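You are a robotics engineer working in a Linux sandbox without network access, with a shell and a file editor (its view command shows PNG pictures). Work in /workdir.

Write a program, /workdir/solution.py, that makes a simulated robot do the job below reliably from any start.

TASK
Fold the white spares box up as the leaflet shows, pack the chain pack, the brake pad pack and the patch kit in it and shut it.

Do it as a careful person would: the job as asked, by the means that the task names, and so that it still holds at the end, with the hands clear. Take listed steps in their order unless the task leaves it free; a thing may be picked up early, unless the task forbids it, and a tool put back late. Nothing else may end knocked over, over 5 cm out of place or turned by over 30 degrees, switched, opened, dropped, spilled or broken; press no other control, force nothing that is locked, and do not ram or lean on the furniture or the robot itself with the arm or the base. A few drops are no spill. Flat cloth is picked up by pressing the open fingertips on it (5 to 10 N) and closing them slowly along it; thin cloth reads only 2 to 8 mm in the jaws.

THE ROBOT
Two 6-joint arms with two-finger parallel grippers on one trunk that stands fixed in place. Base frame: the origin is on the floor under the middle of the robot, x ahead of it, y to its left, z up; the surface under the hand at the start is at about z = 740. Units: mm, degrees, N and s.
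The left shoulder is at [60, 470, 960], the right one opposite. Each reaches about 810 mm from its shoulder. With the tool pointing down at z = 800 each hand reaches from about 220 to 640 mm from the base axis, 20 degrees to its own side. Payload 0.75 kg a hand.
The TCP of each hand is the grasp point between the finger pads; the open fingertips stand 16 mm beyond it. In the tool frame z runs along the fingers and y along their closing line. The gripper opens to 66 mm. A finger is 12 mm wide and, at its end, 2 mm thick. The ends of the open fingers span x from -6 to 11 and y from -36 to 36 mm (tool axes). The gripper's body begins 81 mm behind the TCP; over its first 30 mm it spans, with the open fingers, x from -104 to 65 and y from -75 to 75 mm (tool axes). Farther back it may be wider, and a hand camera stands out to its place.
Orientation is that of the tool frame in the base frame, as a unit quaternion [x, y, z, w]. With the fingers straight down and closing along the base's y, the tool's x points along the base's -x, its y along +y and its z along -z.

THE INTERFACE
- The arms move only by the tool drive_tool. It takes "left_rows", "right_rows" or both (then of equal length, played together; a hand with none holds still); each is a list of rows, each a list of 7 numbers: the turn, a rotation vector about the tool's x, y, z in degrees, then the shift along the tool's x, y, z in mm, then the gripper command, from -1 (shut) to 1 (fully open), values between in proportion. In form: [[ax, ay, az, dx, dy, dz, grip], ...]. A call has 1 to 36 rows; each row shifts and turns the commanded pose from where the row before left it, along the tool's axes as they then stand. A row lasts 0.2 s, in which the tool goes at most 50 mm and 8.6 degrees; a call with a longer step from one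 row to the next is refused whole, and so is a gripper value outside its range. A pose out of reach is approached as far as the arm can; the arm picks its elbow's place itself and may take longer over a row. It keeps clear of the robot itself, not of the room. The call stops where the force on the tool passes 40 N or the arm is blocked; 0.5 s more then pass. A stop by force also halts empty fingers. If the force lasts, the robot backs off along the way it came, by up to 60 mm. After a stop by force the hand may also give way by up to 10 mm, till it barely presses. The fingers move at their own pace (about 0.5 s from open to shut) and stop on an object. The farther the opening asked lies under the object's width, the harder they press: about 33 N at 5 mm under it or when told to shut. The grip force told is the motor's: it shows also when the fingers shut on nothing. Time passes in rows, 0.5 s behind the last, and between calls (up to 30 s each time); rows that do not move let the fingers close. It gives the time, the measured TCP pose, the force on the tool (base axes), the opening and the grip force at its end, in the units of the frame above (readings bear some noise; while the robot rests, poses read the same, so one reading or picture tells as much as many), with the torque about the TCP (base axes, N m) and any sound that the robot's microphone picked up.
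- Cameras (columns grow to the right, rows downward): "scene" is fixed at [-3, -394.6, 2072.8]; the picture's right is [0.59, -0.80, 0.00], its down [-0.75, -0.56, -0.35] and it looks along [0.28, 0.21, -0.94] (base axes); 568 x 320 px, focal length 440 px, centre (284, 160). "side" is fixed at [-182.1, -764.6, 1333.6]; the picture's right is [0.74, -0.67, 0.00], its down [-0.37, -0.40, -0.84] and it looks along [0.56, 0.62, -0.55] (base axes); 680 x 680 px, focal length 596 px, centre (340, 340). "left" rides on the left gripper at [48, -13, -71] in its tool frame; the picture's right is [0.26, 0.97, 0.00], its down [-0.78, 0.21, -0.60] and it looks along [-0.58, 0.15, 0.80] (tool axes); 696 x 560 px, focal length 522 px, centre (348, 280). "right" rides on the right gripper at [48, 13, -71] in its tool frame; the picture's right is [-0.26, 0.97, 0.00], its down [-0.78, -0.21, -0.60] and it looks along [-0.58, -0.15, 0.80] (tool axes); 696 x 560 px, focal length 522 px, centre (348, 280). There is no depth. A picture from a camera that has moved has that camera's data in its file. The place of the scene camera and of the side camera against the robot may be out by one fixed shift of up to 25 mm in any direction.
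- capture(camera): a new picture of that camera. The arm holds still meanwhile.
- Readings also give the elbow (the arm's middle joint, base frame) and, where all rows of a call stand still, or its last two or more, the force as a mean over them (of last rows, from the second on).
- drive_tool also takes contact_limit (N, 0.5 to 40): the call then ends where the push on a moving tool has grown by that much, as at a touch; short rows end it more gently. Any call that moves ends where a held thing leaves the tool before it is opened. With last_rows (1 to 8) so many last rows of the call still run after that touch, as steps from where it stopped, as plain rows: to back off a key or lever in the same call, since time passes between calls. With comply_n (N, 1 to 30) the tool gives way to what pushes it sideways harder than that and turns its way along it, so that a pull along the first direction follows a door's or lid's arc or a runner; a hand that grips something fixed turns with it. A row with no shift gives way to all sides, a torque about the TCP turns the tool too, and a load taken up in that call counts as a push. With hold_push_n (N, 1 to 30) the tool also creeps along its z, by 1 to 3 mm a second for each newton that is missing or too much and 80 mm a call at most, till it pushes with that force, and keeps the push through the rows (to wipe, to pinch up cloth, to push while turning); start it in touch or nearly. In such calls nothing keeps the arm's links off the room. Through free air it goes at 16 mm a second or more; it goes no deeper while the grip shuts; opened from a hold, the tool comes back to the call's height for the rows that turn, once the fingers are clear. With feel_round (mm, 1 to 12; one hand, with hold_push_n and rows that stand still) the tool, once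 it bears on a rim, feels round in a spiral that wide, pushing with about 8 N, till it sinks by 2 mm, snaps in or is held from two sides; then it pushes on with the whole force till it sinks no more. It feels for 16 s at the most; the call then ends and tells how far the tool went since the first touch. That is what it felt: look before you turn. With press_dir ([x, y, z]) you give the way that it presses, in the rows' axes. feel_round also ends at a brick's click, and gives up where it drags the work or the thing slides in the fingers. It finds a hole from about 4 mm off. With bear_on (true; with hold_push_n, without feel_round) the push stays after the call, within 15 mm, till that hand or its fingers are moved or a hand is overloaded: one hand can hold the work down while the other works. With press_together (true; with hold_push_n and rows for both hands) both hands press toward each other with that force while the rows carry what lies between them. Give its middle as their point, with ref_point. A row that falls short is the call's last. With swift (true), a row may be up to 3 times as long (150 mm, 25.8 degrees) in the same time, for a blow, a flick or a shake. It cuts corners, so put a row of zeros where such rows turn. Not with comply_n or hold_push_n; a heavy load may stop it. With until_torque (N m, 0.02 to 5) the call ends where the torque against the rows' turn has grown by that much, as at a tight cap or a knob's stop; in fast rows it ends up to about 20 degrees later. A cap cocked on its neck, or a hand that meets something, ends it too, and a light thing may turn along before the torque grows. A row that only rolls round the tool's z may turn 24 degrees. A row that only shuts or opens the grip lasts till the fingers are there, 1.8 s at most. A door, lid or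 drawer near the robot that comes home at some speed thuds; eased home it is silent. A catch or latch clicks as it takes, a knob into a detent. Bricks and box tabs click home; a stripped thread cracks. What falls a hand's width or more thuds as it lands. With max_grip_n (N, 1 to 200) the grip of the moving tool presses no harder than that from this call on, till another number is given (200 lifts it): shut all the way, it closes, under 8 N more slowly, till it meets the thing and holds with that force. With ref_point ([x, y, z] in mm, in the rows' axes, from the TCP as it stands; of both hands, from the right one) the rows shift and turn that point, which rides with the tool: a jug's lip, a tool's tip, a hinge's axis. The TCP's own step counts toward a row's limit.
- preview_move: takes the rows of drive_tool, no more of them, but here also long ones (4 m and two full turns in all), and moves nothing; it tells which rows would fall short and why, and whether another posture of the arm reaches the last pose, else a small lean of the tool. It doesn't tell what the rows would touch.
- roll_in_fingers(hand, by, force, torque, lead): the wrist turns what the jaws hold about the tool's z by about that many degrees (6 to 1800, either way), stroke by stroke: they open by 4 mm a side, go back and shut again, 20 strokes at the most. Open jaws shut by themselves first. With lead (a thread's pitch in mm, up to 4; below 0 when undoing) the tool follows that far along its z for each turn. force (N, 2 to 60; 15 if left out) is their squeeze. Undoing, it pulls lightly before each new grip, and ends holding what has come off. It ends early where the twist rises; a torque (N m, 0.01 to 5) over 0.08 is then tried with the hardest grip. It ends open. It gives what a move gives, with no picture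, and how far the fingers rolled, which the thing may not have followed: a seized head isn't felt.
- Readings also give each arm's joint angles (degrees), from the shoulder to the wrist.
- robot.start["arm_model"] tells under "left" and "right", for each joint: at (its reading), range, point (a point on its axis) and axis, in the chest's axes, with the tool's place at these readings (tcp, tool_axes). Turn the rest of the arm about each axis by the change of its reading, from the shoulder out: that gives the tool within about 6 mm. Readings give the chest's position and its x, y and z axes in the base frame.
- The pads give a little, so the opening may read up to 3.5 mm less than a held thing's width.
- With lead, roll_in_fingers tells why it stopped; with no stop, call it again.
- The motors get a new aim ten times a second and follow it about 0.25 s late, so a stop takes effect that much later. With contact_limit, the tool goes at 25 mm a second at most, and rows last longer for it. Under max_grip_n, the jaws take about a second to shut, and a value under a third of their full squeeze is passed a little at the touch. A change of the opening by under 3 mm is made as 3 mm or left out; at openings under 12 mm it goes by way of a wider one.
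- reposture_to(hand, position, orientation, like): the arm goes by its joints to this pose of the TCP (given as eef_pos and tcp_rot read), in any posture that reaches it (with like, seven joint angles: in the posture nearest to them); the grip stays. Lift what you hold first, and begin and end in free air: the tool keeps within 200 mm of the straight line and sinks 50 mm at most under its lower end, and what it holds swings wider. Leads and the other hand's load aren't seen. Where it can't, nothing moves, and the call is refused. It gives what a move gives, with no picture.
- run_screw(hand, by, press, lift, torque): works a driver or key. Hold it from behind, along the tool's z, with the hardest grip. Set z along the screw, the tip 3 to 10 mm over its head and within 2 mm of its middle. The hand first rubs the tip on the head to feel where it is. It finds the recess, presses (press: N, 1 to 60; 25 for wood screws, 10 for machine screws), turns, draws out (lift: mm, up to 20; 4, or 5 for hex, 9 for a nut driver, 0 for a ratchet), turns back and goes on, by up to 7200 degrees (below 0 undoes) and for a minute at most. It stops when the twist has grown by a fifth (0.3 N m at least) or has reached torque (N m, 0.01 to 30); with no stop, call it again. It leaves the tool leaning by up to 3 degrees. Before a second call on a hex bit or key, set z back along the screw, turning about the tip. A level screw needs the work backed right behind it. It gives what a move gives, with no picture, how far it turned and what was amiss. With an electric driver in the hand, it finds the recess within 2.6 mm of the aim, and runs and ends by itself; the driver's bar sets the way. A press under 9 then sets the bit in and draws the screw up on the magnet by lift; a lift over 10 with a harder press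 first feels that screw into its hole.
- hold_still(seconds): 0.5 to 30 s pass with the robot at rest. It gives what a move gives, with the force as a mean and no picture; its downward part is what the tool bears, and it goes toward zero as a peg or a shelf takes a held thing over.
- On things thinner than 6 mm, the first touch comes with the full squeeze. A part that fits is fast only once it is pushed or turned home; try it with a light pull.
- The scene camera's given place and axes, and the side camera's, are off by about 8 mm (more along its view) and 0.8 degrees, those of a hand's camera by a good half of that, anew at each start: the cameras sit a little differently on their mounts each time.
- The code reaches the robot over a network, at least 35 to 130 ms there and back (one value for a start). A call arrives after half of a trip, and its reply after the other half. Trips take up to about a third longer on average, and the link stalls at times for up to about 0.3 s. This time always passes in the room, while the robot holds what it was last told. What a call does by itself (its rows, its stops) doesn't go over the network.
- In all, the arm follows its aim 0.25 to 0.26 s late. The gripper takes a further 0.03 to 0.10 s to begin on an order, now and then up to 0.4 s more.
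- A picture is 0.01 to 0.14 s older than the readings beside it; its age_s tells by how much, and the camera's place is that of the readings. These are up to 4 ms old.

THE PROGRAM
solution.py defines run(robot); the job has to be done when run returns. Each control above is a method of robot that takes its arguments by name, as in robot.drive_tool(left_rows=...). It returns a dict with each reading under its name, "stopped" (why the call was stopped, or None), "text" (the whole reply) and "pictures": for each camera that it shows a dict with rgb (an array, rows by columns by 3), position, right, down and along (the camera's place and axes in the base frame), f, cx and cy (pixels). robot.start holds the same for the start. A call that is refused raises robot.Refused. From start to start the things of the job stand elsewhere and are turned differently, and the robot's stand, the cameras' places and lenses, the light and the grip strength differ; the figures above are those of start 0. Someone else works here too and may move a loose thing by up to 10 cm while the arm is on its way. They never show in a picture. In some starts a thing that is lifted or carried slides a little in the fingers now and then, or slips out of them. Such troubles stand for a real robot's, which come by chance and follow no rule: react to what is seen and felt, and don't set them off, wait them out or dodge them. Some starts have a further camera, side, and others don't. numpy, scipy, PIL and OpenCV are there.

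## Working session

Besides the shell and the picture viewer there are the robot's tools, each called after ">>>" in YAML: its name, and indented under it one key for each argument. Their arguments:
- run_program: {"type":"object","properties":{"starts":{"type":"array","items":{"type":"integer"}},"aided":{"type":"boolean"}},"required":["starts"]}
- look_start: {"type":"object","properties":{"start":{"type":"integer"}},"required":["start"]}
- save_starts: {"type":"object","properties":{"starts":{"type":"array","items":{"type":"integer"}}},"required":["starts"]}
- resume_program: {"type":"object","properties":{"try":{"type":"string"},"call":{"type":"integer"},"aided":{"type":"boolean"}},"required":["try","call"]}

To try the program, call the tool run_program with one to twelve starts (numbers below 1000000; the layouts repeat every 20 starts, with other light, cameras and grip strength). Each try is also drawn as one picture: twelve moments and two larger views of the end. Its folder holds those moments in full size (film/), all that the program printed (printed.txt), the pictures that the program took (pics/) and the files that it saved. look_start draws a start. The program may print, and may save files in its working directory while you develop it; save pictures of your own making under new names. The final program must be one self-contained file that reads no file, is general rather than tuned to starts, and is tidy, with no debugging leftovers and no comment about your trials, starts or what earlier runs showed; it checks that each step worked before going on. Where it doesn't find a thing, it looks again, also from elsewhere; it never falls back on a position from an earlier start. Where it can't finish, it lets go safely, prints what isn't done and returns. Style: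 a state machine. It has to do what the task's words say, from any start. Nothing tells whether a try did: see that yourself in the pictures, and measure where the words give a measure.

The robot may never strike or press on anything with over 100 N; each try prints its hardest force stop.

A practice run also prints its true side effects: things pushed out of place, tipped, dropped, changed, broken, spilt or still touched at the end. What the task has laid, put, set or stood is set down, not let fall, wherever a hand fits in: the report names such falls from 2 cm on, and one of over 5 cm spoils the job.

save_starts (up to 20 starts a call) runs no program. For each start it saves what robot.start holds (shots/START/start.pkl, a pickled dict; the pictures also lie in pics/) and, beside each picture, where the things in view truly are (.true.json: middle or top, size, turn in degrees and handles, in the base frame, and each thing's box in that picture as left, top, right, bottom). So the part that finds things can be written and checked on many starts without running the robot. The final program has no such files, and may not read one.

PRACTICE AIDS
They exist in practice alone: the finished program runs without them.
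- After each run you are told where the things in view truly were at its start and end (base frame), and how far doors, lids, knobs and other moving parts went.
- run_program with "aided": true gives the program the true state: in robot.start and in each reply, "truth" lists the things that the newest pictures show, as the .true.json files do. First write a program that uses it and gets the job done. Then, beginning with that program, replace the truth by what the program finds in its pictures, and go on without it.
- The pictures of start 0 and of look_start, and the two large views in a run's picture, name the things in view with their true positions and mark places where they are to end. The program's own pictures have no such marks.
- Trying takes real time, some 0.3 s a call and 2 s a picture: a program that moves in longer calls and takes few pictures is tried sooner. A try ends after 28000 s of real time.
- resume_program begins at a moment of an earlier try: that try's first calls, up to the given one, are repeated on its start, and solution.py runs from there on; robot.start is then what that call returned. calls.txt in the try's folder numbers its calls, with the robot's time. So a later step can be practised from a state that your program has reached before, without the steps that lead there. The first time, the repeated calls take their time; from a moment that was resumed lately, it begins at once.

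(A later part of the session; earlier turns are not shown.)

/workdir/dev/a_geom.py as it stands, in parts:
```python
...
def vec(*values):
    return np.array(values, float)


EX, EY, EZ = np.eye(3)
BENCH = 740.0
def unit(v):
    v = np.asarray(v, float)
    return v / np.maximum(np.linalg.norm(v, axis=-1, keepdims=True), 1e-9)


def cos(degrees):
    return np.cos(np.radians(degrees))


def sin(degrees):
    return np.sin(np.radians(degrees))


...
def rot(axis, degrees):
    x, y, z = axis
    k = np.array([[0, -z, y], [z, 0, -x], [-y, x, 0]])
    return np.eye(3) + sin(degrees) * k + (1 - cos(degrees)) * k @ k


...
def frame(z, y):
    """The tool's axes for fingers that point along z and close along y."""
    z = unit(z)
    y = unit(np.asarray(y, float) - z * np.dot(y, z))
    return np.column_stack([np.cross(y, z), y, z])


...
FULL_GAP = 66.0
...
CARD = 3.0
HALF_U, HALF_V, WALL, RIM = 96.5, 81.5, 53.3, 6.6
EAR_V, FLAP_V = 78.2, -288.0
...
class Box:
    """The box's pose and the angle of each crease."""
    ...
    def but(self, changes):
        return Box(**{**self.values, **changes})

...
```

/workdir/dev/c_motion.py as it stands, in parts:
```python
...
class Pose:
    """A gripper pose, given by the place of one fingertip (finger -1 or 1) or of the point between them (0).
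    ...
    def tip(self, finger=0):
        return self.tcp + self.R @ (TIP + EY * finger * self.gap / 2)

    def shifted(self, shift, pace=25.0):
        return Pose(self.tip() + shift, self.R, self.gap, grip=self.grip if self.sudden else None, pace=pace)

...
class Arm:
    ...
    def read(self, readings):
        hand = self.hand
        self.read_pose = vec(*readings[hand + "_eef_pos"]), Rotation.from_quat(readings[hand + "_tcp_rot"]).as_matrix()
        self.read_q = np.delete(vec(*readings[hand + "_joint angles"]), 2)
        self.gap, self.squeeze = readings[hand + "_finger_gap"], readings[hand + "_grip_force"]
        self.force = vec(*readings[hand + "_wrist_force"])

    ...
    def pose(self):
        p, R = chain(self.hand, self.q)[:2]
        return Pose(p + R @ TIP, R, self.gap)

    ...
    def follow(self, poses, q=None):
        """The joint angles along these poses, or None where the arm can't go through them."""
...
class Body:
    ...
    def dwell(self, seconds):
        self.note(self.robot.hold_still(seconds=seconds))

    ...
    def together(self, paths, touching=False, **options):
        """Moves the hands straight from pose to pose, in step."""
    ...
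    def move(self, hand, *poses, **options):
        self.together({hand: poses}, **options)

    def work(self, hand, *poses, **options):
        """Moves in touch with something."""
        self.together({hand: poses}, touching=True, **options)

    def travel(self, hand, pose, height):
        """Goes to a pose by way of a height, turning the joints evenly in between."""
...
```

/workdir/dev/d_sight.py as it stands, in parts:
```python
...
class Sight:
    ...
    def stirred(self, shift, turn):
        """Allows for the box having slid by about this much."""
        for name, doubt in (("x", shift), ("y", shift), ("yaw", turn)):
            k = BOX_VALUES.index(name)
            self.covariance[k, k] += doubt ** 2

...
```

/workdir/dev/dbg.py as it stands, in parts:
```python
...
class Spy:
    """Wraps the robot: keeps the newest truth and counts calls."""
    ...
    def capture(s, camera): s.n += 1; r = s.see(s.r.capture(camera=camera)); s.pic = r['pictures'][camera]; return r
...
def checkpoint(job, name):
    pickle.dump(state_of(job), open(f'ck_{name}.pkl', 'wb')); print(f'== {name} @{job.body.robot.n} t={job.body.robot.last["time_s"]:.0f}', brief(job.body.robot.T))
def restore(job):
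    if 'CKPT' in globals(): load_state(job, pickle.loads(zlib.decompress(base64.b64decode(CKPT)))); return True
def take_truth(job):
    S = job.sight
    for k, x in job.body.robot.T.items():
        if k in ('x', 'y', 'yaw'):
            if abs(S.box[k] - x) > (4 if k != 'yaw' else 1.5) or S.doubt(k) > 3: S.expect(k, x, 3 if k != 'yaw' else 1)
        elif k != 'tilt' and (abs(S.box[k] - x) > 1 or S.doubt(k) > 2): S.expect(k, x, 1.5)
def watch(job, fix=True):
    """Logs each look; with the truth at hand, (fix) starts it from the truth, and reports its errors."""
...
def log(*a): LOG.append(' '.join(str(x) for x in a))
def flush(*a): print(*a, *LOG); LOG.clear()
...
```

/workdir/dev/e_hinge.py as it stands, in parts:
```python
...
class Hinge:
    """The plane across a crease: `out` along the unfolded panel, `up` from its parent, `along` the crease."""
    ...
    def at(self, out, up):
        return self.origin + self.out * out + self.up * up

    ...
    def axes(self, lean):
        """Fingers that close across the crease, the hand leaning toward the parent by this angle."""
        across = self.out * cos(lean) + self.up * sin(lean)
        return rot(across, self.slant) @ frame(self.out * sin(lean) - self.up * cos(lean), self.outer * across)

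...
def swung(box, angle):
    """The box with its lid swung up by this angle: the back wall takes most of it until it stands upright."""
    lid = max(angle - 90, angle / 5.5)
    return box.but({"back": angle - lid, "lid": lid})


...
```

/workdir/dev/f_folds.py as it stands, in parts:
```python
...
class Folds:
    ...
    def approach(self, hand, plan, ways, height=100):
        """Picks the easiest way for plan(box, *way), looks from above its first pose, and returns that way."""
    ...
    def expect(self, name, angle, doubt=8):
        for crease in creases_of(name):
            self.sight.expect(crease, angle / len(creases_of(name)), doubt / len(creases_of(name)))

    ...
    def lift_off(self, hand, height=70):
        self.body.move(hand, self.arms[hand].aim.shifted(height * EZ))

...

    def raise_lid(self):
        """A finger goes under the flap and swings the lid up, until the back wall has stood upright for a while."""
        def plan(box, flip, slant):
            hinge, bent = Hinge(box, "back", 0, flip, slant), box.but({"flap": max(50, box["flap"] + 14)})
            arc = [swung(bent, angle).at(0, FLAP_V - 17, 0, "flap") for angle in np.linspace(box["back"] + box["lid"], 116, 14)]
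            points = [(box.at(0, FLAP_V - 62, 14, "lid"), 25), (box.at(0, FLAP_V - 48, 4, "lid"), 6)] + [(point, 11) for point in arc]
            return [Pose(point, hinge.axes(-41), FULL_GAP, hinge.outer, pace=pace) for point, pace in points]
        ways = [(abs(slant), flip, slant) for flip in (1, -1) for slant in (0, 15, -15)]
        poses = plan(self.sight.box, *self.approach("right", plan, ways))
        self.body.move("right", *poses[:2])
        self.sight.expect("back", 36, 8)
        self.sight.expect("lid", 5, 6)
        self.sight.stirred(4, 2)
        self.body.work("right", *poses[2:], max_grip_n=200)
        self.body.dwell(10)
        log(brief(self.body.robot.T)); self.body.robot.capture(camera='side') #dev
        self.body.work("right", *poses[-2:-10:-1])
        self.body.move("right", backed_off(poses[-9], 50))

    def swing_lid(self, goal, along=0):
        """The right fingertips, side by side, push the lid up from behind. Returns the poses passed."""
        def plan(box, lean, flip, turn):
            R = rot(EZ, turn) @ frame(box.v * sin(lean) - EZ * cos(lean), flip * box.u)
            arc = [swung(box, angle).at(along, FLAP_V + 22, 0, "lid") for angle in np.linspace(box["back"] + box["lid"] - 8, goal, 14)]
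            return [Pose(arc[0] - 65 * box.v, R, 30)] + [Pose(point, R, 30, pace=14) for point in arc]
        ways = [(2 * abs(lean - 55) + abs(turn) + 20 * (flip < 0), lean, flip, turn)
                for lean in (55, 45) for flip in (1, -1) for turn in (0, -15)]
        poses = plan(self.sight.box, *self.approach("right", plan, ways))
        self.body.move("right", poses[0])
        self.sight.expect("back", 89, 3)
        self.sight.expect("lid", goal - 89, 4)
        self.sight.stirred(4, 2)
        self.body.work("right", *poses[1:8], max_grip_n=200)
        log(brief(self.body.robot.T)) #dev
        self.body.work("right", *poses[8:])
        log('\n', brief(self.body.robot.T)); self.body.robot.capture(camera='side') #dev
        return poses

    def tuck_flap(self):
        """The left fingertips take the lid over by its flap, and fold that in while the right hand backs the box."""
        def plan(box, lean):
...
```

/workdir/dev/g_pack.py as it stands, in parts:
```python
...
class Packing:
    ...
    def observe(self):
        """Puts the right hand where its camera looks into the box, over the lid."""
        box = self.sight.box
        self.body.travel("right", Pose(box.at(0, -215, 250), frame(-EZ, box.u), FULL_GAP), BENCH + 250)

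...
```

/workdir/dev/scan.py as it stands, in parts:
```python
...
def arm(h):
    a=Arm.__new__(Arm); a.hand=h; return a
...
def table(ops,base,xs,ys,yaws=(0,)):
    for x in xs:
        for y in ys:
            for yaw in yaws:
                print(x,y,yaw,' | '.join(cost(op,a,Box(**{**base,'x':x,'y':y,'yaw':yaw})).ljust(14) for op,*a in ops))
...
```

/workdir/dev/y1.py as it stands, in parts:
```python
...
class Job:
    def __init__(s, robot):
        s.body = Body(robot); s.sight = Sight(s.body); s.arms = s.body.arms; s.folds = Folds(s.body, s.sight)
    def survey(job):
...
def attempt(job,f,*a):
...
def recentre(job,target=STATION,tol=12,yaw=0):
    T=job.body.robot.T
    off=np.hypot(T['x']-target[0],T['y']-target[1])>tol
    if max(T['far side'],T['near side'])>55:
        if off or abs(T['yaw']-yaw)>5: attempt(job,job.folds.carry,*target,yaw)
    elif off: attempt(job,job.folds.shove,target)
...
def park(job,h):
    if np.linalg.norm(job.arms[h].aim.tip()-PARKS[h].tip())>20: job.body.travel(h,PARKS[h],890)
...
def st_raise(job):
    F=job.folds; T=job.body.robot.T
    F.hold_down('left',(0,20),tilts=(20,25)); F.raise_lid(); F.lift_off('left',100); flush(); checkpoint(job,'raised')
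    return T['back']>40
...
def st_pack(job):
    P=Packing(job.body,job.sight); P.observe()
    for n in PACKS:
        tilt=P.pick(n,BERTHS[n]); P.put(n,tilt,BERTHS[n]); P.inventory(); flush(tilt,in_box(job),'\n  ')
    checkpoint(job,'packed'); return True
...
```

```bash
cd /workdir/dev; cat dbg.py; cat scan.py; cat build.sh; cat crops.py
```

```text
# ---- development helpers
import base64, json, pickle, time, zlib
from PIL import Image
np.set_printoptions(suppress=True, precision=1, linewidth=200)
TRUE_NAMES = {'front wall': 'front', 'wall top': 'rim', 'inner wall': 'inner', 'back wall': 'back', 'lid': 'lid', 'lid flap': 'flap',
              'left side': 'far side', 'right side': 'near side', 'left front ear': 'far front ear', 'left back ear': 'far back ear',
              'right front ear': 'near front ear', 'right back ear': 'near back ear', 'left lid wing': 'far wing', 'right lid wing': 'near wing'}
SHORT = {n: ''.join(w[0] for w in n.split()).upper() if ' ' in n else n for n in CREASES}
def true_values(things):
    v = {}; piv = {}
    for t in things or []:
        n = t['name'].replace('white spares box', '').strip()
        if n == '' and 'centre' in t:
            v.update(x=t['centre'][0], y=t['centre'][1], yaw=wrap(t['yaw'] + 180), tilt=t['tilt'])
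        elif n in TRUE_NAMES: v[TRUE_NAMES[n]] = t['now']; piv[TRUE_NAMES[n]] = np.array(t['pivot'])
    if 'x' in v and not v['tilt']:
        b = Box(**{k: x for k, x in v.items() if k != 'tilt'})
        P = [(b.crease(n)[0][:2], p[:2], b.crease(n)[1][:2]) for n, p in piv.items() if n in ('front', 'back', 'far side', 'near side') or
             (abs(v.get('back', 9)) + abs(v.get('lid', 9)) < 1 and n in ('lid', 'flap', 'far wing', 'near wing'))]
        A = [[1, 0, 0], [0, 1, 0], [0, 0, 1]]; y = [0, 0, 0]
        for m, p, a in P:
            d = m - b.origin[:2]
            for nrm in [vec(-a[1], a[0])] + ([a] if abs((p - m) @ a) < 3 else []):
                A.append([*nrm, np.radians(nrm @ (-d[1], d[0]))]); y.append((p - m) @ nrm)
        s = np.linalg.lstsq(np.array(A), np.array(y), rcond=None)[0]
        v['x'] += s[0]; v['y'] += s[1]; v['yaw'] += s[2]
    return v
def brief(v):
    return ' '.join(f"{SHORT.get(k,k)}={x:.0f}" for k, x in v.items() if k in ('x', 'y', 'yaw') or (k not in ('z','roll','pitch') and abs(x) > 1.5))
def overlay(view, fit, name=None):
    im = np.ascontiguousarray((view.rgb * np.where(view.hidden > 0, .7, 1)[..., None]).astype(np.uint8))
    e, hit = fit.edges, fit.hit
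    for i, q in enumerate(view.project(place(fit.box, e.panel, e.flat))):
        c = ((255, 0, 0) if e.polarity[i] else (255, 0, 255)) if not hit[i] else (0, 200, 0) if e.polarity[i] else (0, 120, 255)
        cv2.circle(im, (int(q[0]), int(q[1])), 2 if view.rgb.shape[0] > 400 else 0, c, -1)
    if name: Image.fromarray(im).save(name)
    return im


class Spy:
    """Wraps the robot: keeps the newest truth and counts calls."""
    def __init__(s, robot):
        s.r = robot; s.start = robot.start; s.Refused = robot.Refused; s.T = {}; s.last = robot.start; s.things = {}; s.n = 0; s.pic = None
        s.see(robot.start)
    def see(s, reply):
        s.fresh = true_values(reply.get('truth')); s.T.update(s.fresh)
        for t in reply.get('truth') or []: s.things[t['name']] = t
        return reply
    def capture(s, camera): s.n += 1; r = s.see(s.r.capture(camera=camera)); s.pic = r['pictures'][camera]; return r
    def drive_tool(s, **k): s.n += 1; s.last = s.see(s.r.drive_tool(**k)); return s.last
    def hold_still(s, **k): s.n += 1; s.last = s.see(s.r.hold_still(**k)); return s.last
    def reposture_to(s, **k): s.n += 1; s.last = s.see(s.r.reposture_to(**k)); return s.last
    def __getattr__(s, n): return getattr(s.r, n)

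def state_of(job):
    S = job.sight
    return dict(n=job.body.robot.n, T=dict(job.body.robot.T), sight={k: copy.deepcopy(v) for k, v in S.__dict__.items() if k not in ('body', 'look')},
                job={k: copy.deepcopy(v) for k, v in job.__dict__.items() if isinstance(v, (dict, list, set, int, float, str, tuple, np.ndarray)) and k not in ('arms',)},
                arms={h: {k: (dict(v.__dict__) if k == 'aim' else copy.deepcopy(v)) for k, v in a.__dict__.items()} for h, a in job.body.arms.items()})
def load_state(job, st):
    job.body.robot.n = st['n']; job.body.robot.T = {**st['T'], **job.body.robot.T}; job.sight.__dict__.update(st['sight']); job.__dict__.update(st['job'])
    for h, a in job.body.arms.items():
        for k, v in st['arms'][h].items():
            if k == 'aim': a.aim.__dict__.update(v)
            else: setattr(a, k, v)
def checkpoint(job, name):
    pickle.dump(state_of(job), open(f'ck_{name}.pkl', 'wb')); print(f'== {name} @{job.body.robot.n} t={job.body.robot.last["time_s"]:.0f}', brief(job.body.robot.T))
def restore(job):
    if 'CKPT' in globals(): load_state(job, pickle.loads(zlib.decompress(base64.b64decode(CKPT)))); return True
def take_truth(job):
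    S = job.sight
    for k, x in job.body.robot.T.items():
        if k in ('x', 'y', 'yaw'):
            if abs(S.box[k] - x) > (4 if k != 'yaw' else 1.5) or S.doubt(k) > 3: S.expect(k, x, 3 if k != 'yaw' else 1)
        elif k != 'tilt' and (abs(S.box[k] - x) > 1 or S.doubt(k) > 2): S.expect(k, x, 1.5)
def watch(job, fix=True):
    """Logs each look; with the truth at hand, (fix) starts it from the truth, and reports its errors."""
    S, r, look = job.sight, job.body.robot, job.sight.look
    def spy_look(camera, *a, **k):
        st = state_of(job); capture = r.capture; shot = capture(camera=camera); r.capture = lambda camera: shot
        if fix and r.n > 4: take_truth(job)
        try: fit = look(camera, *a, **k)
        finally: del r.capture
        pic = {k: (cv2.imencode('.png', v)[1] if k == 'rgb' else v) for k, v in r.pic.items()}
        pickle.dump(dict(state=st, camera=camera, args=(a, k), pic=pic, T=dict(r.T), ok=bool(fit)), open(f'look_{r.n:03d}.pkl', 'wb'))
        err = {k: S.box[k] - x for k, x in r.T.items() if k != 'tilt' and abs(S.box[k] - x) > max(4 if k in 'xy' else 1.2 if k == 'yaw' else 4, 3 * S.doubt(k))}
        if not fit or err: log(f'<{r.n}{camera[0]}', 'NOFIT' if not fit else ' '.join(f'{SHORT.get(k,k)}{x:+.0f}' for k, x in err.items()), '>')
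        return fit or (fix and bool(r.T))
    S.look = spy_look
LOG = []
def log(*a): LOG.append(' '.join(str(x) for x in a))
def flush(*a): print(*a, *LOG); LOG.clear()
def where(self, H, name):
    arm = self.arms['right']; d = arm.pose().tip(H.inner) - H.origin
    T = self.body.robot.T; extra = f"{T['front']:.0f},{T['rim']:.0f},{T['inner']:.0f}" if name in ('inner', 'front') else f"{T.get(name, -1):.0f}"
    log(f"{extra}/g{arm.gap:.0f}/N{arm.squeeze:.0f}/A{d@H.out:.0f}/F{arm.force[2]:.0f}")
"""offline reach scans: cost(op,args,box)"""
import sys,glob,types
src=''.join(open(f).read() for f in sorted(glob.glob('/workdir/dev/[a-h]_*.py'))+['/workdir/dev/dbg.py']); exec(compile(src,'sol','exec'))
class Got(Exception): pass
def arm(h):
    a=Arm.__new__(Arm); a.hand=h; return a
def cost(op,args,box):
    F=Folds.__new__(Folds); F.arms={h:arm(h) for h in HANDS}; F.sight=types.SimpleNamespace(box=box)
    def travel(*a): raise Got()
    F.body=types.SimpleNamespace(travel=travel,work=None); LOG.clear()
    try: getattr(F,op)(*args)
    except Got: return LOG[-1].strip('[] ')
    except Setback: return '-'
def table(ops,base,xs,ys,yaws=(0,)):
    for x in xs:
        for y in ys:
            for yaw in yaws:
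                print(x,y,yaw,' | '.join(cost(op,a,Box(**{**base,'x':x,'y':y,'yaw':yaw})).ljust(14) for op,*a in ops))
def plans(op,args,box):
    """the plan and ways of an op"""
    F=Folds.__new__(Folds); F.arms={h:arm(h) for h in HANDS}; F.sight=types.SimpleNamespace(box=box); F.body=types.SimpleNamespace(work=None); out=[]
    def ap(hand,plan,ways,height=100): out.extend([hand,plan,ways,height]); raise Got()
    F.approach=ap
    try: getattr(F,op)(*args)
    except Got: return out
def why(op,args,box):
    hand,plan,ways,height=plans(op,args,box); A=arm(hand)
    for toll,*way in ways:
        P=plan(box,*way); P=[P[0].shifted(height*EZ)]+P; c=A.strain(P)
        if c<np.inf: q=A.follow(P); print(way,round(c),'q',q.min(0).round(),q.max(0).round()); continue
        k=next(k for k in range(1,len(P)+1) if A.follow(P[:k]) is None)-1
        q=joints_for(hand,P[k].tcp,P[k].R); q0=A.follow(P[:k]) if k else None
        print(way,'fails at',k,'of',len(P),None if q is None else q.round(),'prev',None if q0 is None else q0[-1].round(),(GRIPPER_BODY[hand]@P[k].R.T+P[k].tcp)[:,2].min().round())
#!/bin/bash
# build.sh extra.py [checkpoint.pkl]
cd /workdir/dev; cat [a-h]_*.py dbg.py $1 > ../solution.py
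if [ -n "$2" ]; then python3 - $2 <<'P' >> ../solution.py
import sys,base64,zlib,pickle
d=pickle.load(open('/workdir/runs/'+sys.argv[1],'rb')); d=pickle.dumps(d.get('state',d)); print('CKPT =',base64.b64encode(zlib.compress(d))); print('resume at call',pickle.loads(d)['n'],file=sys.stderr)
P
fi
python3 -m py_compile ../solution.py
"""crops.py run camera first last x0 y0 x1 y1 scale cols -> /tmp/a.png"""
import sys,glob
from PIL import Image,ImageDraw
run,cam,a,b=sys.argv[1:5]; box=tuple(map(int,sys.argv[5:9])); sc=float(sys.argv[9]); cols=int(sys.argv[10])
fs=sorted(glob.glob(f'/workdir/runs/{run}/pics/*{cam}.png'))[int(a):(int(b) or None)]
ims=[Image.open(f).convert('RGB').crop(box) for f in fs]; ims=[i.resize((int(i.width*sc),int(i.height*sc)),Image.LANCZOS) for i in ims]
w,h=ims[0].size; W=Image.new('RGB',(w*cols,h*((len(ims)+cols-1)//cols)))
for k,i in enumerate(ims): ImageDraw.Draw(i).text((3,3),fs[k].split('/')[-1],fill=(255,255,0)); W.paste(i,(k%cols*w,k//cols*h))
W.save('/tmp/a.png')
```

```bash
cd /workdir/dev; sed -i 's/frame(-EZ, box.u), FULL_GAP), BENCH + 250)/frame(-EZ, -box.u), FULL_GAP), BENCH + 250)/' g_pack.py; python3 - <<'E'
exec(open('scan.py').read())
for x,y in ((352,-121),(330,-120),(345,-125)):
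    box=Box(x=x,y=y,yaw=-3)
    for sgn in (1,-1):
        p=Pose(box.at(0,-215,250),frame(-EZ,sgn*box.u),66); print(x,y,sgn,arm('right').follow([p]))
E
./build.sh y1.py 057_start0/ck_raised.pkl
```

```text
352 -121 1 [[ 25.2  -8.2 109.6   0.   78.6 118.2]]
352 -121 -1 [[ 26.   -7.8 109.1   0.   78.7 -61. ]]
330 -120 1 [[ 27.2 -11.8 113.3   0.   78.6 120.2]]
330 -120 -1 [[ 28.  -11.4 112.8   0.   78.6 -59. ]]
345 -125 1 [[ 25.   -9.7 111.2   0.   78.6 118. ]]
345 -125 -1 [[ 25.9  -9.3 110.7   0.   78.6 -61.1]]resume at call 364
```

>>> resume_program:
  try: "057_start0"
  call: 364
  aided: true

```text
start 0: the program ran to its end; ended at 1097 s after 85 calls; force stops 0; side effects: spares box lid is still touched; picture: runs/059_start0/film.png
truly, at the start (base frame, mm): white spares box middle [374.0, -262.0, 741.0], turned -176.0 degrees; chain pack middle [496.0, 101.0, 759.0], turned -104.0 degrees; white spares box inside top [374.0, -264.0, 743.0], turned -176.0 degrees; brake pad pack middle [411.0, 125.0, 758.0], turned -108.0 degrees; patch kit middle [329.0, 148.0, 758.0], turned -111.0 degrees; spares board middle [411.0, 125.0, 744.0], turned -106.0 degrees; white spares box front wall middle [367.0, -154.0, 741.0], turned to -0.0 degrees (shut 90.0, open 0.0); white spares box left side middle [497.0, -254.0, 741.0], turned to 0.0 degrees (shut 90.0, open 0.0); white spares box back wall middle [381.0, -370.0, 741.0], turned to -0.0 degrees (shut 90.0, open 0.0); white spares box right side middle [251.0, -271.0, 741.0], turned to 0.0 degrees (shut 90.0, open 0.0); white spares box wall top middle [365.0, -124.0, 741.0], turned to -0.0 degrees (shut 90.0, open 0.0); white spares box inner wall middle [363.0, -95.0, 741.0],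 turned to -0.0 degrees (shut 90.0, open 0.0); white spares box left front ear middle [489.0, -146.0, 741.0], turned to -0.0 degrees (shut 90.0, open 0.0); white spares box left back ear middle [504.0, -361.0, 741.0], turned to 0.0 degrees (shut 90.0, open 0.0); white spares box right front ear middle [244.0, -163.0, 741.0], turned to -0.0 degrees (shut 90.0, open 0.0); white spares box right back ear middle [259.0, -378.0, 741.0], turned to 0.0 degrees (shut 90.0, open 0.0)
truly, at the end (base frame, mm): white spares box middle [352.0, -113.0, 741.0], turned 176.0 degrees; chain pack middle [405.0, -121.0, 753.0], turned -94.0 degrees; white spares box inside top [351.0, -115.0, 743.0], turned 176.0 degrees; brake pad pack middle [344.0, -105.0, 752.0], turned -91.0 degrees; patch kit middle [291.0, -104.0, 752.0], turned -92.0 degrees; white spares box lid middle [344.0, -230.0, 860.0], turned to 35.8 degrees (shut 90.0, open 0.0); white spares box lid flap middle [345.0, -216.0, 952.0], turned to 48.6 degrees (shut 90.0, open 0.0); white spares box wall top middle [356.0, -35.0, 795.0], turned to 85.8 degrees (shut 90.0, open 0.0); white spares box left lid wing middle [436.0, -215.0, 864.0], turned to 93.3 degrees (shut 90.0, open 0.0); white spares box inner wall middle [356.0, -39.0, 769.0], turned to 93.4 degrees (shut 90.0, open 0.0); white spares box front wall middle [357.0, -32.0, 768.0], turned to 89.5 degrees (shut 90.0, open 0.0); white spares box right lid wing middle [255.0, -204.0, 864.0], turned to 94.7 degrees (shut 90.0, open 0.0); white spares box back wall middle [346.0, -211.0, 763.0], turned to 52.3 degrees (shut 90.0, open 0.0); white spares box right side middle [255.0, -107.0, 768.0], turned to 89.6 degrees (shut 90.0, open 0.0); white spares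 box left side middle [448.0, -119.0, 768.0], turned to 89.8 degrees (shut 90.0, open 0.0); spares board middle [411.0, 125.0, 744.0], turned -106.0 degrees
truly, parts that move: white spares box front wall turns from 90 (shut) to 0 (open) degrees: -0 at the start, -0 to 89.5 on the way, 89.5 at the end; white spares box left side turns from 90 (shut) to 0 (open) degrees: 0 at the start, 0 to 89.8 on the way, 89.8 at the end; white spares box back wall turns from 90 (shut) to 0 (open) degrees: -0 at the start, -0 to 90.5 on the way, 52.3 at the end; white spares box right side turns from 90 (shut) to 0 (open) degrees: 0 at the start, 0 to 89.7 on the way, 89.6 at the end; white spares box wall top turns from 90 (shut) to 0 (open) degrees: -0 at the start, -0 to 85.8 on the way, 85.8 at the end; white spares box inner wall turns from 90 (shut) to 0 (open) degrees: -0 at the start, -0 to 95.1 on the way, 93.4 at the end; white spares box left front ear turns from 90 (shut) to 0 (open) degrees: -0 at the start, -0 to 89.6 on the way, 89.6 at the end; white spares box left back ear turns from 90 (shut) to 0 (open) degrees: 0 at the start, 0 to 93.9 on the way, 93.9 at the end
28 chain[53. -3. 13.]1/0 patch[-35. 267.  18.]-18/0 brake[ 48. 248.  18.]-15/0 
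   chain 0.96 [-1.3  1.4  0. ] -0 chain 1.12 [-2.   1.3  0. ] -0 g51.8 err [-2.1  1.6 19.2] err [ 0.3 -1.2  1.2] g51.4 chain 0.68 [-1.9 -0.2  0. ] -0
22 chain[53. -3. 13.]1/0 patch[-60.   6.  12.]-0/0 brake[ 48. 248.  18.]-15/0 
   patch 1.17 [-0.7  0.   0. ] 0 patch 1.17 [-0.6 -0.6  0. ] 0 g36.8 err [-0.3  0.1 22.6] err [ 0.  -0.2 -0.2] g35.3 chain 0.67 [-1.9 -0.3  0. ] 0 patch 1.00 [-0.3 -1.   0. ] 1
22 chain[54. -4. 13.]-1/0 patch[-61.   7.  12.]1/0 brake[-7. 10. 12.]1/0 
   brake 1.18 [-0.3 -1.   0. ] 1 brake 1.26 [ 0.3 -0.3  0. ] 1 g47.2 err [ 0.2 -0.6 24.8] err [ 2.4 -0.6  2.1] g46.9 chain 0.67 [-0.6 -0.3  0. ] 1 patch 1.00 [-0.4 -1.3  0. ] 0 brake 1.13 [-1.  -0.7  0. ] 0
== packed @418 t=1036 x=352 y=-121 yaw=-2 front=90 FS=90 back=35 NS=90 rim=84 inner=95 FFE=90 FBE=94 NFE=90 NBE=90 lid=4 FW=93 NW=95 flap=48
[48 55 1 0 ] x=352 y=-121 yaw=-2 front=90 FS=90 back=76 NS=90 rim=84 inner=95 FFE=90 FBE=94 NFE=90 NBE=90 lid=8 FW=93 NW=95 flap=48 
 x=352 y=-121 yaw=-3 front=90 FS=90 back=90 NS=90 rim=84 inner=95 FFE=90 FBE=94 NFE=90 NBE=90 lid=57 FW=93 NW=95 flap=48
== lowered @427 t=1061 x=352 y=-121 yaw=-3 front=90 FS=90 back=90 NS=90 rim=84 inner=95 FFE=90 FBE=94 NFE=90 NBE=90 lid=57 FW=93 NW=95 flap=48
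[16 38 ] <429l NOFIT > 
 1 x=352 y=-121 yaw=-3 back=90 lid=64 flap=49 FW=93 NW=95 [ 0.9 -1.6  3.3] [-1.3 -2.5  2.6]  
 2 x=352 y=-121 yaw=-3 back=90 lid=64 flap=49 FW=93 NW=95 [-0.1 -0.4  2.6] [-3.1 -2.9  1.7]  
 3 x=352 y=-116 yaw=-3 back=84 lid=39 flap=49 FW=93 NW=95 [-4.6  4.2  1.1] [-3.1 -2.9  2.5]  
 4 x=352 y=-116 yaw=-3 back=84 lid=39 flap=49 FW=93 NW=95 [ 0.2 -1.1  1.7] [-2.2 -2.9  1.3]  
 5 x=352 y=-116 yaw=-3 back=84 lid=39 flap=49 FW=93 NW=95 [-1.1 -0.5 -2.9] [-2.5 -2.4  1.4]  
 6 x=352 y=-115 yaw=-4 back=84 lid=39 flap=49 FW=93 NW=95 [ 1.  -1.3  7.5] [-0.9 -3.3  0.5]  
 7 x=352 y=-113 yaw=-4 back=52 lid=36 flap=49 FW=93 NW=95 [ 0.5 -0.9 -2.5] [-0.2  0.9 -3.2]
```

```bash
cd /workdir/dev; ls ../runs/059_start0/pics | tail -20; python3 crops.py 059_start0 side -8 0 250 130 560 470 1.1 4
```

```text
481_side.json
481_side.png
482_scene.json
482_scene.png
484_left.json
484_left.png
487_side.json
487_side.png
490_side.json
490_side.png
492_side.json
492_side.png
494_side.json
494_side.png
496_side.json
496_side.png
500_side.json
500_side.png
504_side.json
504_side.png
```

View /tmp/a.png

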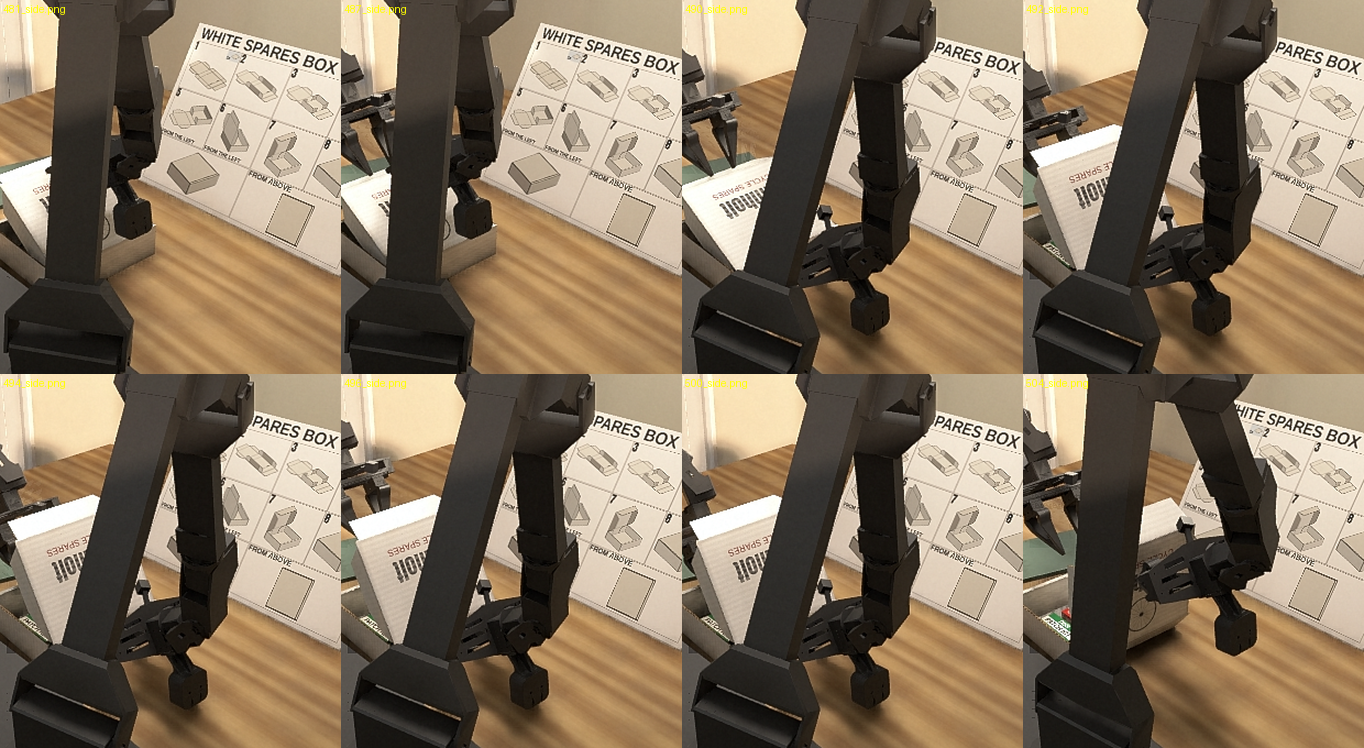

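```bash
cd /workdir/dev
cat y0.py > y1.py; cat >> y1.py <<'E'
def run(robot):
    job=Job(Spy(robot)); watch(job); r=job.body.robot; F=job.folds; body=job.body
    restore(job); T=r.T; r.capture(camera='scene'); take_truth(job)
    def show(k,cam=None):
        if cam: r.capture(camera=cam)
        b=Box(x=T['x'],y=T['y'],yaw=T['yaw']); loc=lambda p: (b.R.T@(p-b.at(0,-HALF_V,WALL+1.5)))[1:].round()
        print(k,f"y{T['y']:.0f} yaw{T['yaw']:.0f} b{T['back']:.0f} l{T['lid']:.0f} f{T['flap']:.0f}",'L',loc(job.arms['left'].pose().tip()),job.arms['left'].force.round()[1:],'R',job.arms['right'].force.round()[1:],body.heard)
    def plan(box, lean):
        R = frame(-box.v * sin(lean) - EZ * cos(lean), -box.u)
        rest = box["flap"]
        path = [(box["lid"] - 6, rest, 0), (62, rest, 0), (62,60,5),(62,72,8),(62, 85, 10), (62,97,11),(63, 110, 12), (69, 110, 12), (75, 108, 11),(79,106,10)]
        return [Pose(box.but({"lid": lid, "flap": flap}).at(0, FLAP_V - 28, 0, "flap"), R, 30, push=-push * box.v*1.5 - 2 * EZ * (push > 0), pace=6) for lid, flap, push in path]
    poses = plan(job.sight.box, *F.approach("left", plan, [(abs(lean - 30), lean) for lean in (30, 38)], 50))
    body.move('left',poses[0]); body.work('left',poses[1]); show(1,'left')
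    box=job.sight.box; H=Hinge(box,'back',0,1)
    def corner(lid,push=0):
        behind=box.at(0,-HALF_V-CARD/2,42); across=box.but({'lid':lid}).at(0,-134.5-50,0,'lid')-behind
        return Pose(behind,H.axes(-np.degrees(np.arctan2(across[2],across@box.v))),np.linalg.norm(across),H.outer,-push*EZ,pace=6)
    F.lift_off('right',30); body.move('right',job.arms['right'].aim.shifted(-70*box.v))
    body.travel('right',corner(62).shifted(50*EZ-30*box.v),BENCH+130); body.move('right',corner(62).shifted(6*EZ-8*box.v)); body.work('right',corner(62,3)); show(2,'side')
    checkpoint(job,'corner')
    for p,l in zip(poses[2:],(62,62,62,62,63,69,75,79)):
        body.together({'left':[p],'right':[corner(l,5)]},touching=True); show(3,'left')
    body.move('left',poses[-1].shifted(25*box.v+8*EZ,10),poses[-1].shifted(25*box.v+60*EZ)); show(4,'left')
    body.work('right',corner(90,8)); show(5)
    top = Pose(box.at(0, 50, WALL + CARD), poses[0].R, 30, pace=8)
    body.move("left", top.shifted(55 * EZ)); body.work("left", top, Pose(top.tip(), top.R, 30, push=-10 * EZ)); body.dwell(15); show(6)
    body.move('right',job.arms['right'].aim.shifted(20*EZ-20*box.v),job.arms['right'].aim.shifted(100*EZ-40*box.v)); show(7)
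    body.move("left", top.shifted(60 * EZ)); show(8); body.dwell(20); show(9,'side'); flush()
E
./build.sh y1.py 059_start0/ck_lowered.pkl
```

```text
resume at call 427
```

>>> resume_program:
  try: "059_start0"
  call: 427
  aided: true

```text
start 0: the program crashed; ended at 1088 s after 26 calls; force stops 0; side effects: spares box back is still touched; spares box flap is still touched; picture: runs/060_start0/film.png
truly, at the start (base frame, mm): white spares box middle [374.0, -262.0, 741.0], turned -176.0 degrees; chain pack middle [496.0, 101.0, 759.0], turned -104.0 degrees; white spares box inside top [374.0, -264.0, 743.0], turned -176.0 degrees; brake pad pack middle [411.0, 125.0, 758.0], turned -108.0 degrees; patch kit middle [329.0, 148.0, 758.0], turned -111.0 degrees; spares board middle [411.0, 125.0, 744.0], turned -106.0 degrees; white spares box front wall middle [367.0, -154.0, 741.0], turned to -0.0 degrees (shut 90.0, open 0.0); white spares box left side middle [497.0, -254.0, 741.0], turned to 0.0 degrees (shut 90.0, open 0.0); white spares box back wall middle [381.0, -370.0, 741.0], turned to -0.0 degrees (shut 90.0, open 0.0); white spares box right side middle [251.0, -271.0, 741.0], turned to 0.0 degrees (shut 90.0, open 0.0); white spares box wall top middle [365.0, -124.0, 741.0], turned to -0.0 degrees (shut 90.0, open 0.0); white spares box inner wall middle [363.0, -95.0, 741.0], turned to -0.0 degrees (shut 90.0, open 0.0); white spares box left front ear middle [489.0, -146.0, 741.0], turned to -0.0 degrees (shut 90.0, open 0.0); white spares box left back ear middle [504.0, -361.0, 741.0], turned to 0.0 degrees (shut 90.0, open 0.0); white spares box right front ear middle [244.0, -163.0, 741.0], turned to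 -0.0 degrees (shut 90.0, open 0.0); white spares box right back ear middle [259.0, -378.0, 741.0], turned to 0.0 degrees (shut 90.0, open 0.0)
truly, at the end (base frame, mm): white spares box lid flap middle [360.0, -55.0, 803.0], turned to 59.5 degrees (shut 90.0, open 0.0); white spares box wall top middle [360.0, -57.0, 795.0], turned to 84.1 degrees (shut 90.0, open 0.0); white spares box back wall middle [356.0, -219.0, 768.0], turned to 86.8 degrees (shut 90.0, open 0.0); white spares box lid middle [358.0, -145.0, 807.0], turned to 83.7 degrees (shut 90.0, open 0.0); white spares box inner wall middle [360.0, -61.0, 769.0], turned to 95.1 degrees (shut 90.0, open 0.0); white spares box front wall middle [360.0, -54.0, 768.0], turned to 89.5 degrees (shut 90.0, open 0.0); white spares box right lid wing middle [267.0, -136.0, 787.0], turned to 92.7 degrees (shut 90.0, open 0.0); white spares box right side middle [262.0, -133.0, 768.0], turned to 89.6 degrees (shut 90.0, open 0.0); spares board middle [411.0, 125.0, 744.0], turned -106.0 degrees; box leaflet middle [695.0, -226.0, 873.0], turned -89.0 degrees
truly, parts that move: white spares box front wall turns from 90 (shut) to 0 (open) degrees: -0 at the start, -0 to 89.5 on the way, 89.5 at the end; white spares box left side turns from 90 (shut) to 0 (open) degrees: 0 at the start, 0 to 89.8 on the way, 89.8 at the end; white spares box back wall turns from 90 (shut) to 0 (open) degrees: -0 at the start, -0 to 90.5 on the way, 86.8 at the end; white spares box right side turns from 90 (shut) to 0 (open) degrees: 0 at the start, 0 to 89.7 on the way, 89.6 at the end; white spares box wall top turns from 90 (shut) to 0 (open) degrees: -0 at the start, -0 to 84.1 on the way, 84.1 at the end; white spares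 box inner wall turns from 90 (shut) to 0 (open) degrees: -0 at the start, -0 to 95.1 on the way, 95.1 at the end; white spares box left front ear turns from 90 (shut) to 0 (open) degrees: -0 at the start, -0 to 89.6 on the way, 89.6 at the end; white spares box left back ear turns from 90 (shut) to 0 (open) degrees: 0 at the start, 0 to 93.9 on the way, 89.4 at the end
1 y-121 yaw-3 b90 l62 f48 L [162.  62.] [-2.  4.] R [-2.  0.] 
2 y-121 yaw-3 b90 l63 f48 L [164.  60.] [-0.  1.] R [-4.  3.] 
== corner @439 t=1080 x=352 y=-121 yaw=-3 front=90 FS=90 back=90 NS=90 rim=84 inner=95 FFE=90 FBE=94 NFE=90 NBE=90 lid=63 FW=93 NW=95 flap=48
3 y-121 yaw-3 b90 l64 f53 L [153.  61.] [7. 3.] R [-2.  0.] 
3 y-121 yaw-3 b87 l68 f57 L [146.  59.] [9. 3.] R [-3. -1.] 
3 y-123 yaw-1 b85 l70 f57 L [142.  59.] [17.  6.] R [-7. -0.] 
3 y-126 yaw-1 b85 l70 f61 L [143.  58.] [20.  7.] R [-8.  0.] 
3 y-130 yaw-1 b85 l72 f67 L [143.  55.] [23.  9.] R [-11.   3.] 
3 y-134 yaw-1 b86 l78 f67 L [150.  37.] [13.  7.] R [-13.   3.] 
3 y-136 yaw-1 b87 l84 f60 L [155.  19.] [8. 5.] R [-12.   1.] 
Traceback (most recent call last):
  File "solution.py", line 1653, in run
    body.together({'left':[p],'right':[corner(l,5)]},touching=True); show(3,'left')
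    ~~~~~~~~~~~~~^^^^^^^^^^^^^^^^^^^^^^^^^^^^^^^^^^^^^^^^^^^^^^^^^^
  File "solution.py", line 787, in together
    self.play(steps, aims, touching, options)
    ~~~~~~~~~^^^^^^^^^^^^^^^^^^^^^^^^^^^^^^^^
  File "solution.py", line 759, in play
    plans = {hand: self.arms[hand].rows(steps[hand][:36]) for hand in steps}
                   ~~~~~~~~~~~~~~~~~~~~^^^^^^^^^^^^^^^^^^
  File "solution.py", line 708, in rows
    raise Setback("a pose is out of reach")
<run_path>.Setback: a pose is out of reach
```

```bash
cd /workdir/dev; python3 crops.py 060_start0 left -8 0 0 0 696 560 0.5 4
```

```text
(no output)
```

View /tmp/a.png

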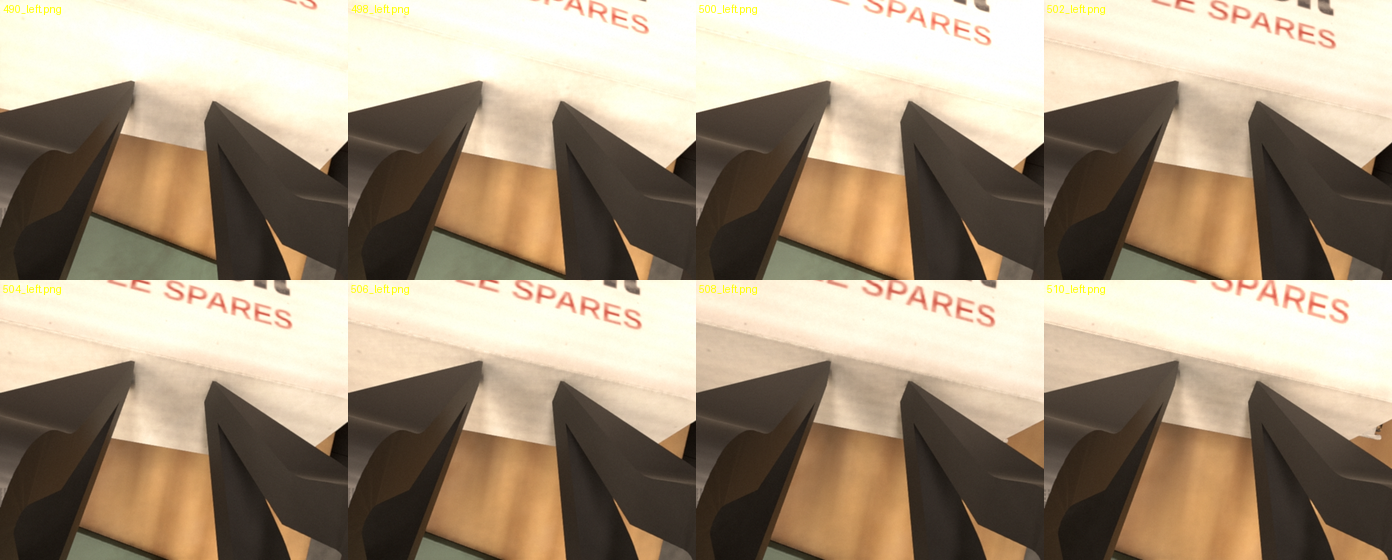

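```bash
cd /workdir/dev; python3 - <<'E'
s=open('f_folds.py').read()
a=s.index('    def raise_lid(self):'); 
new='''    def raise_lid(self):
        """A fingertip presses on the foot of the flap and swings the lid up, until the back wall has stood upright for a while."""
        def plan(box, flip, slant):
            hinge = Hinge(box, "back", 0, flip, slant)
            arc = [swung(box, angle).at(0, FLAP_V - 7, 0, "flap") for angle in np.linspace(box["back"] + box["lid"], 116, 14)]
            points = [(arc[0] + 25 * hinge.out + 12 * EZ, 0, 25), (arc[0] + 6 * hinge.out, 0, 6), (arc[0], 6, 3)]
            return [Pose(point, hinge.axes(-41), FULL_GAP, hinge.outer, push * unit(hinge.origin - point), pace=pace)
                    for point, push, pace in points + [(point, 6, 11) for point in arc[1:]]]
        ways = [(abs(slant), flip, slant) for flip in (1, -1) for slant in (0, 15, -15)]
        poses = plan(self.sight.box, *self.approach("right", plan, ways))
        self.body.move("right", *poses[:2])
        self.sight.expect("back", 36, 8)
        self.sight.expect("lid", 5, 6)
        self.sight.stirred(4, 2)
        def show(): T = self.body.robot.T; log(f"{T['back']:.0f},{T['lid']:.0f},{T['flap']:.0f}/y{T['y']:.0f}", self.arms['right'].force.round()[1:]) #dev
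        for k in range(2, 16, 3): #dev
            self.body.work("right", *poses[k:k + 3], max_grip_n=200); show() #dev
        self.body.dwell(10)
        self.body.work("right", *poses[-2:-10:-1])
        self.body.move("right", poses[-9].shifted(40 * unit(poses[-9].tip() - self.sight.box.origin)))

    def swing_lid(self):
        """The right fingertips, side by side, push the lid up from behind and down onto the box."""
        def plan(box, lean, flip, turn):
            def pushing(angle, pace):
                tilt = np.interp(angle, (130, 175), (lean, 33))
                R = rot(EZ, turn) @ frame(box.v * sin(tilt) - EZ * cos(tilt), flip * box.u)
                return Pose(swung(box, angle).at(0, FLAP_V + 22, 0, "lid"), R, 30, pace=pace)
            arc = [pushing(angle, 14) for angle in np.linspace(box["back"] + box["lid"] - 8, 150, 14)]
            return [arc[0].shifted(-65 * box.v)] + arc + [pushing(angle, 5) for angle in np.linspace(155, 180, 6)]
        ways = [(2 * abs(lean - 55) + abs(turn) + 20 * (flip < 0), lean, flip, turn)
                for lean in (55, 45) for flip in (1, -1) for turn in (0, -15)]
        poses = plan(self.sight.box, *self.approach("right", plan, ways))
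        self.body.move("right", poses[0])
        self.sight.expect("back", 89, 3)
        self.sight.expect("lid", 85, 4)
        self.sight.stirred(4, 2)
        def show(): T = self.body.robot.T; log(f"{T['back']:.0f},{T['lid']:.0f},{T['flap']:.0f}/y{T['y']:.0f}", self.arms['right'].force.round()[1:], self.body.heard) #dev
        self.body.work("right", *poses[1:15], max_grip_n=200); show() #dev
        checkpoint(self.job, 'lowered') #dev
        for pose in poses[15:]: #dev
            self.body.work("right", pose); show() #dev
        self.body.work("right", Pose(poses[-1].tip(), poses[-1].R, 30, push=-10 * EZ))
        self.body.dwell(15); show() #dev
        self.body.robot.capture(camera='side') #dev
        self.body.move("right", poses[-1].shifted(10 * EZ, 4)); show() #dev
        self.body.move("right", poses[-1].shifted(40 * EZ - 20 * self.sight.box.v, 10)); show() #dev
        self.body.dwell(15); show() #dev
'''
open('f_folds.py','w').write(s[:a]+new)
E
sed -i 's/s.folds = Folds(s.body, s.sight)/s.folds = Folds(s.body, s.sight); s.folds.job = s/' y0.py
cat y0.py > y1.py; cat >> y1.py <<'E'
def run(robot):
    job=Job(Spy(robot)); watch(job); r=job.body.robot; F=job.folds; body=job.body
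    restore(job); T=r.T; r.capture(camera='scene'); take_truth(job)
    try:
        for k in range(3):
            if T['flap']<88: attempt(job,F.fold_over,'flap',160)
        recentre(job,vec(345,-125),10,-3); park(job,'right'); checkpoint(job,'flaps')
        if st_raise(job) or T['back']>25:
            st_pack(job); park(job,'left'); F.swing_lid()
    finally: flush()
E
python3 - <<'E'
exec(open('scan.py').read())
base={'far side':90,'near side':90,'back':35,'lid':5,'flap':92}
table([('swing_lid',)],base,(330,352),(-121,),(-3,))
base={'far side':90,'near side':90,'flap':92}
table([('raise_lid',)],base,(330,352),(-121,),(-3,))
base['flap']=48
table([('fold_over','flap',160)],base,(330,352),(-121,),(-3,))
E
./build.sh y1.py 056_start0/ck_flaps.pkl
```

```text
330 -121 -3 77 55 1 0     
352 -121 -3 73 55 1 0     
330 -121 -3 60 -1 -15     
352 -121 -3 57 -1 0       
330 -121 -3 45 0 -1 0     
352 -121 -3 44 0 -1 0     resume at call 350
```

>>> resume_program:
  try: "056_start0"
  call: 350
  aided: true

```text
start 0: the program ran to its end; ended at 982 s after 24 calls; force stops 0; side effects: none; picture: runs/061_start0/film.png
truly, at the start (base frame, mm): white spares box middle [374.0, -262.0, 741.0], turned -176.0 degrees; chain pack middle [496.0, 101.0, 759.0], turned -104.0 degrees; white spares box inside top [374.0, -264.0, 743.0], turned -176.0 degrees; brake pad pack middle [411.0, 125.0, 758.0], turned -108.0 degrees; patch kit middle [329.0, 148.0, 758.0], turned -111.0 degrees; spares board middle [411.0, 125.0, 744.0], turned -106.0 degrees; white spares box front wall middle [367.0, -154.0, 741.0], turned to -0.0 degrees (shut 90.0, open 0.0); white spares box left side middle [497.0, -254.0, 741.0], turned to 0.0 degrees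 (shut 90.0, open 0.0); white spares box back wall middle [381.0, -370.0, 741.0], turned to -0.0 degrees (shut 90.0, open 0.0); white spares box right side middle [251.0, -271.0, 741.0], turned to 0.0 degrees (shut 90.0, open 0.0); white spares box wall top middle [365.0, -124.0, 741.0], turned to -0.0 degrees (shut 90.0, open 0.0); white spares box inner wall middle [363.0, -95.0, 741.0], turned to -0.0 degrees (shut 90.0, open 0.0); white spares box left front ear middle [489.0, -146.0, 741.0], turned to -0.0 degrees (shut 90.0, open 0.0); white spares box left back ear middle [504.0, -361.0, 741.0], turned to 0.0 degrees (shut 90.0, open 0.0); white spares box right front ear middle [244.0, -163.0, 741.0], turned to -0.0 degrees (shut 90.0, open 0.0); white spares box right back ear middle [259.0, -378.0, 741.0], turned to 0.0 degrees (shut 90.0, open 0.0)
truly, at the end (base frame, mm): white spares box middle [353.0, -118.0, 741.0], turned 177.0 degrees; chain pack middle [496.0, 101.0, 759.0], turned -104.0 degrees; white spares box inside top [353.0, -120.0, 743.0], turned 177.0 degrees; brake pad pack middle [411.0, 125.0, 758.0], turned -108.0 degrees; patch kit middle [329.0, 148.0, 758.0], turned -111.0 degrees; white spares box wall top middle [357.0, -40.0, 795.0], turned to 84.1 degrees (shut 90.0, open 0.0); white spares box inner wall middle [357.0, -44.0, 769.0], turned to 95.1 degrees (shut 90.0, open 0.0); white spares box front wall middle [357.0, -36.0, 768.0], turned to 89.5 degrees (shut 90.0, open 0.0); white spares box left front ear middle [424.0, -43.0, 768.0], turned to 89.6 degrees (shut 90.0, open 0.0); white spares box left side middle [450.0, -123.0, 768.0], turned to 89.8 degrees (shut 90.0, open 0.0); white spares box right side middle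 [257.0, -114.0, 768.0], turned to 89.6 degrees (shut 90.0, open 0.0); white spares box left back ear middle [417.0, -197.0, 768.0], turned to 93.9 degrees (shut 90.0, open 0.0); white spares box right back ear middle [282.0, -195.0, 768.0], turned to 86.7 degrees (shut 90.0, open 0.0); white spares box back wall middle [348.0, -226.0, 742.0], turned to 0.0 degrees (shut 90.0, open 0.0); white spares box lid flap middle [340.0, -406.0, 764.0], turned to 88.3 degrees (shut 90.0, open 0.0); white spares box left lid wing middle [434.0, -337.0, 762.0], turned to 93.3 degrees (shut 90.0, open 0.0)
truly, parts that move: white spares box front wall turns from 90 (shut) to 0 (open) degrees: -0 at the start, -0 to 89.5 on the way, 89.5 at the end; white spares box left side turns from 90 (shut) to 0 (open) degrees: 0 at the start, 0 to 89.8 on the way, 89.8 at the end; white spares box back wall turns from 90 (shut) to 0 (open) degrees: -0 at the start, -0.1 to -0 on the way, 0 at the end; white spares box right side turns from 90 (shut) to 0 (open) degrees: 0 at the start, 0 to 89.7 on the way, 89.6 at the end; white spares box wall top turns from 90 (shut) to 0 (open) degrees: -0 at the start, -0 to 84.1 on the way, 84.1 at the end; white spares box inner wall turns from 90 (shut) to 0 (open) degrees: -0 at the start, -0 to 95.1 on the way, 95.1 at the end; white spares box left front ear turns from 90 (shut) to 0 (open) degrees: -0 at the start, -0 to 89.6 on the way, 89.6 at the end; white spares box left back ear turns from 90 (shut) to 0 (open) degrees: 0 at the start, 0 to 93.9 on the way, 93.9 at the end
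fold_ flap -> 88.4 [44 0 -1 0 ] a33 pk150 149/g19/N0/A-31/F12
== flaps @358 t=940 x=354 y=-122 yaw=-3 front=90 FS=90 NS=90 rim=84 inner=95 FFE=90 FBE=94 NFE=90 NBE=87 FW=93 NW=95 flap=88
[6 20 0 ] <360l NOFIT > [55 -1 0 ] 0,-0,88/y-122 [-0. -4.] 0,-0,88/y-122 [-0. -3.] 0,-0,88/y-122 [-1. -2.] 0,-0,88/y-122 [-3.  0.] 0,-0,88/y-122 [-3. -1.]
== raised @374 t=982 x=353 y=-118 yaw=-3 front=90 FS=90 NS=90 rim=84 inner=95 FFE=90 FBE=94 NFE=90 NBE=87 FW=93 NW=95 flap=88
```

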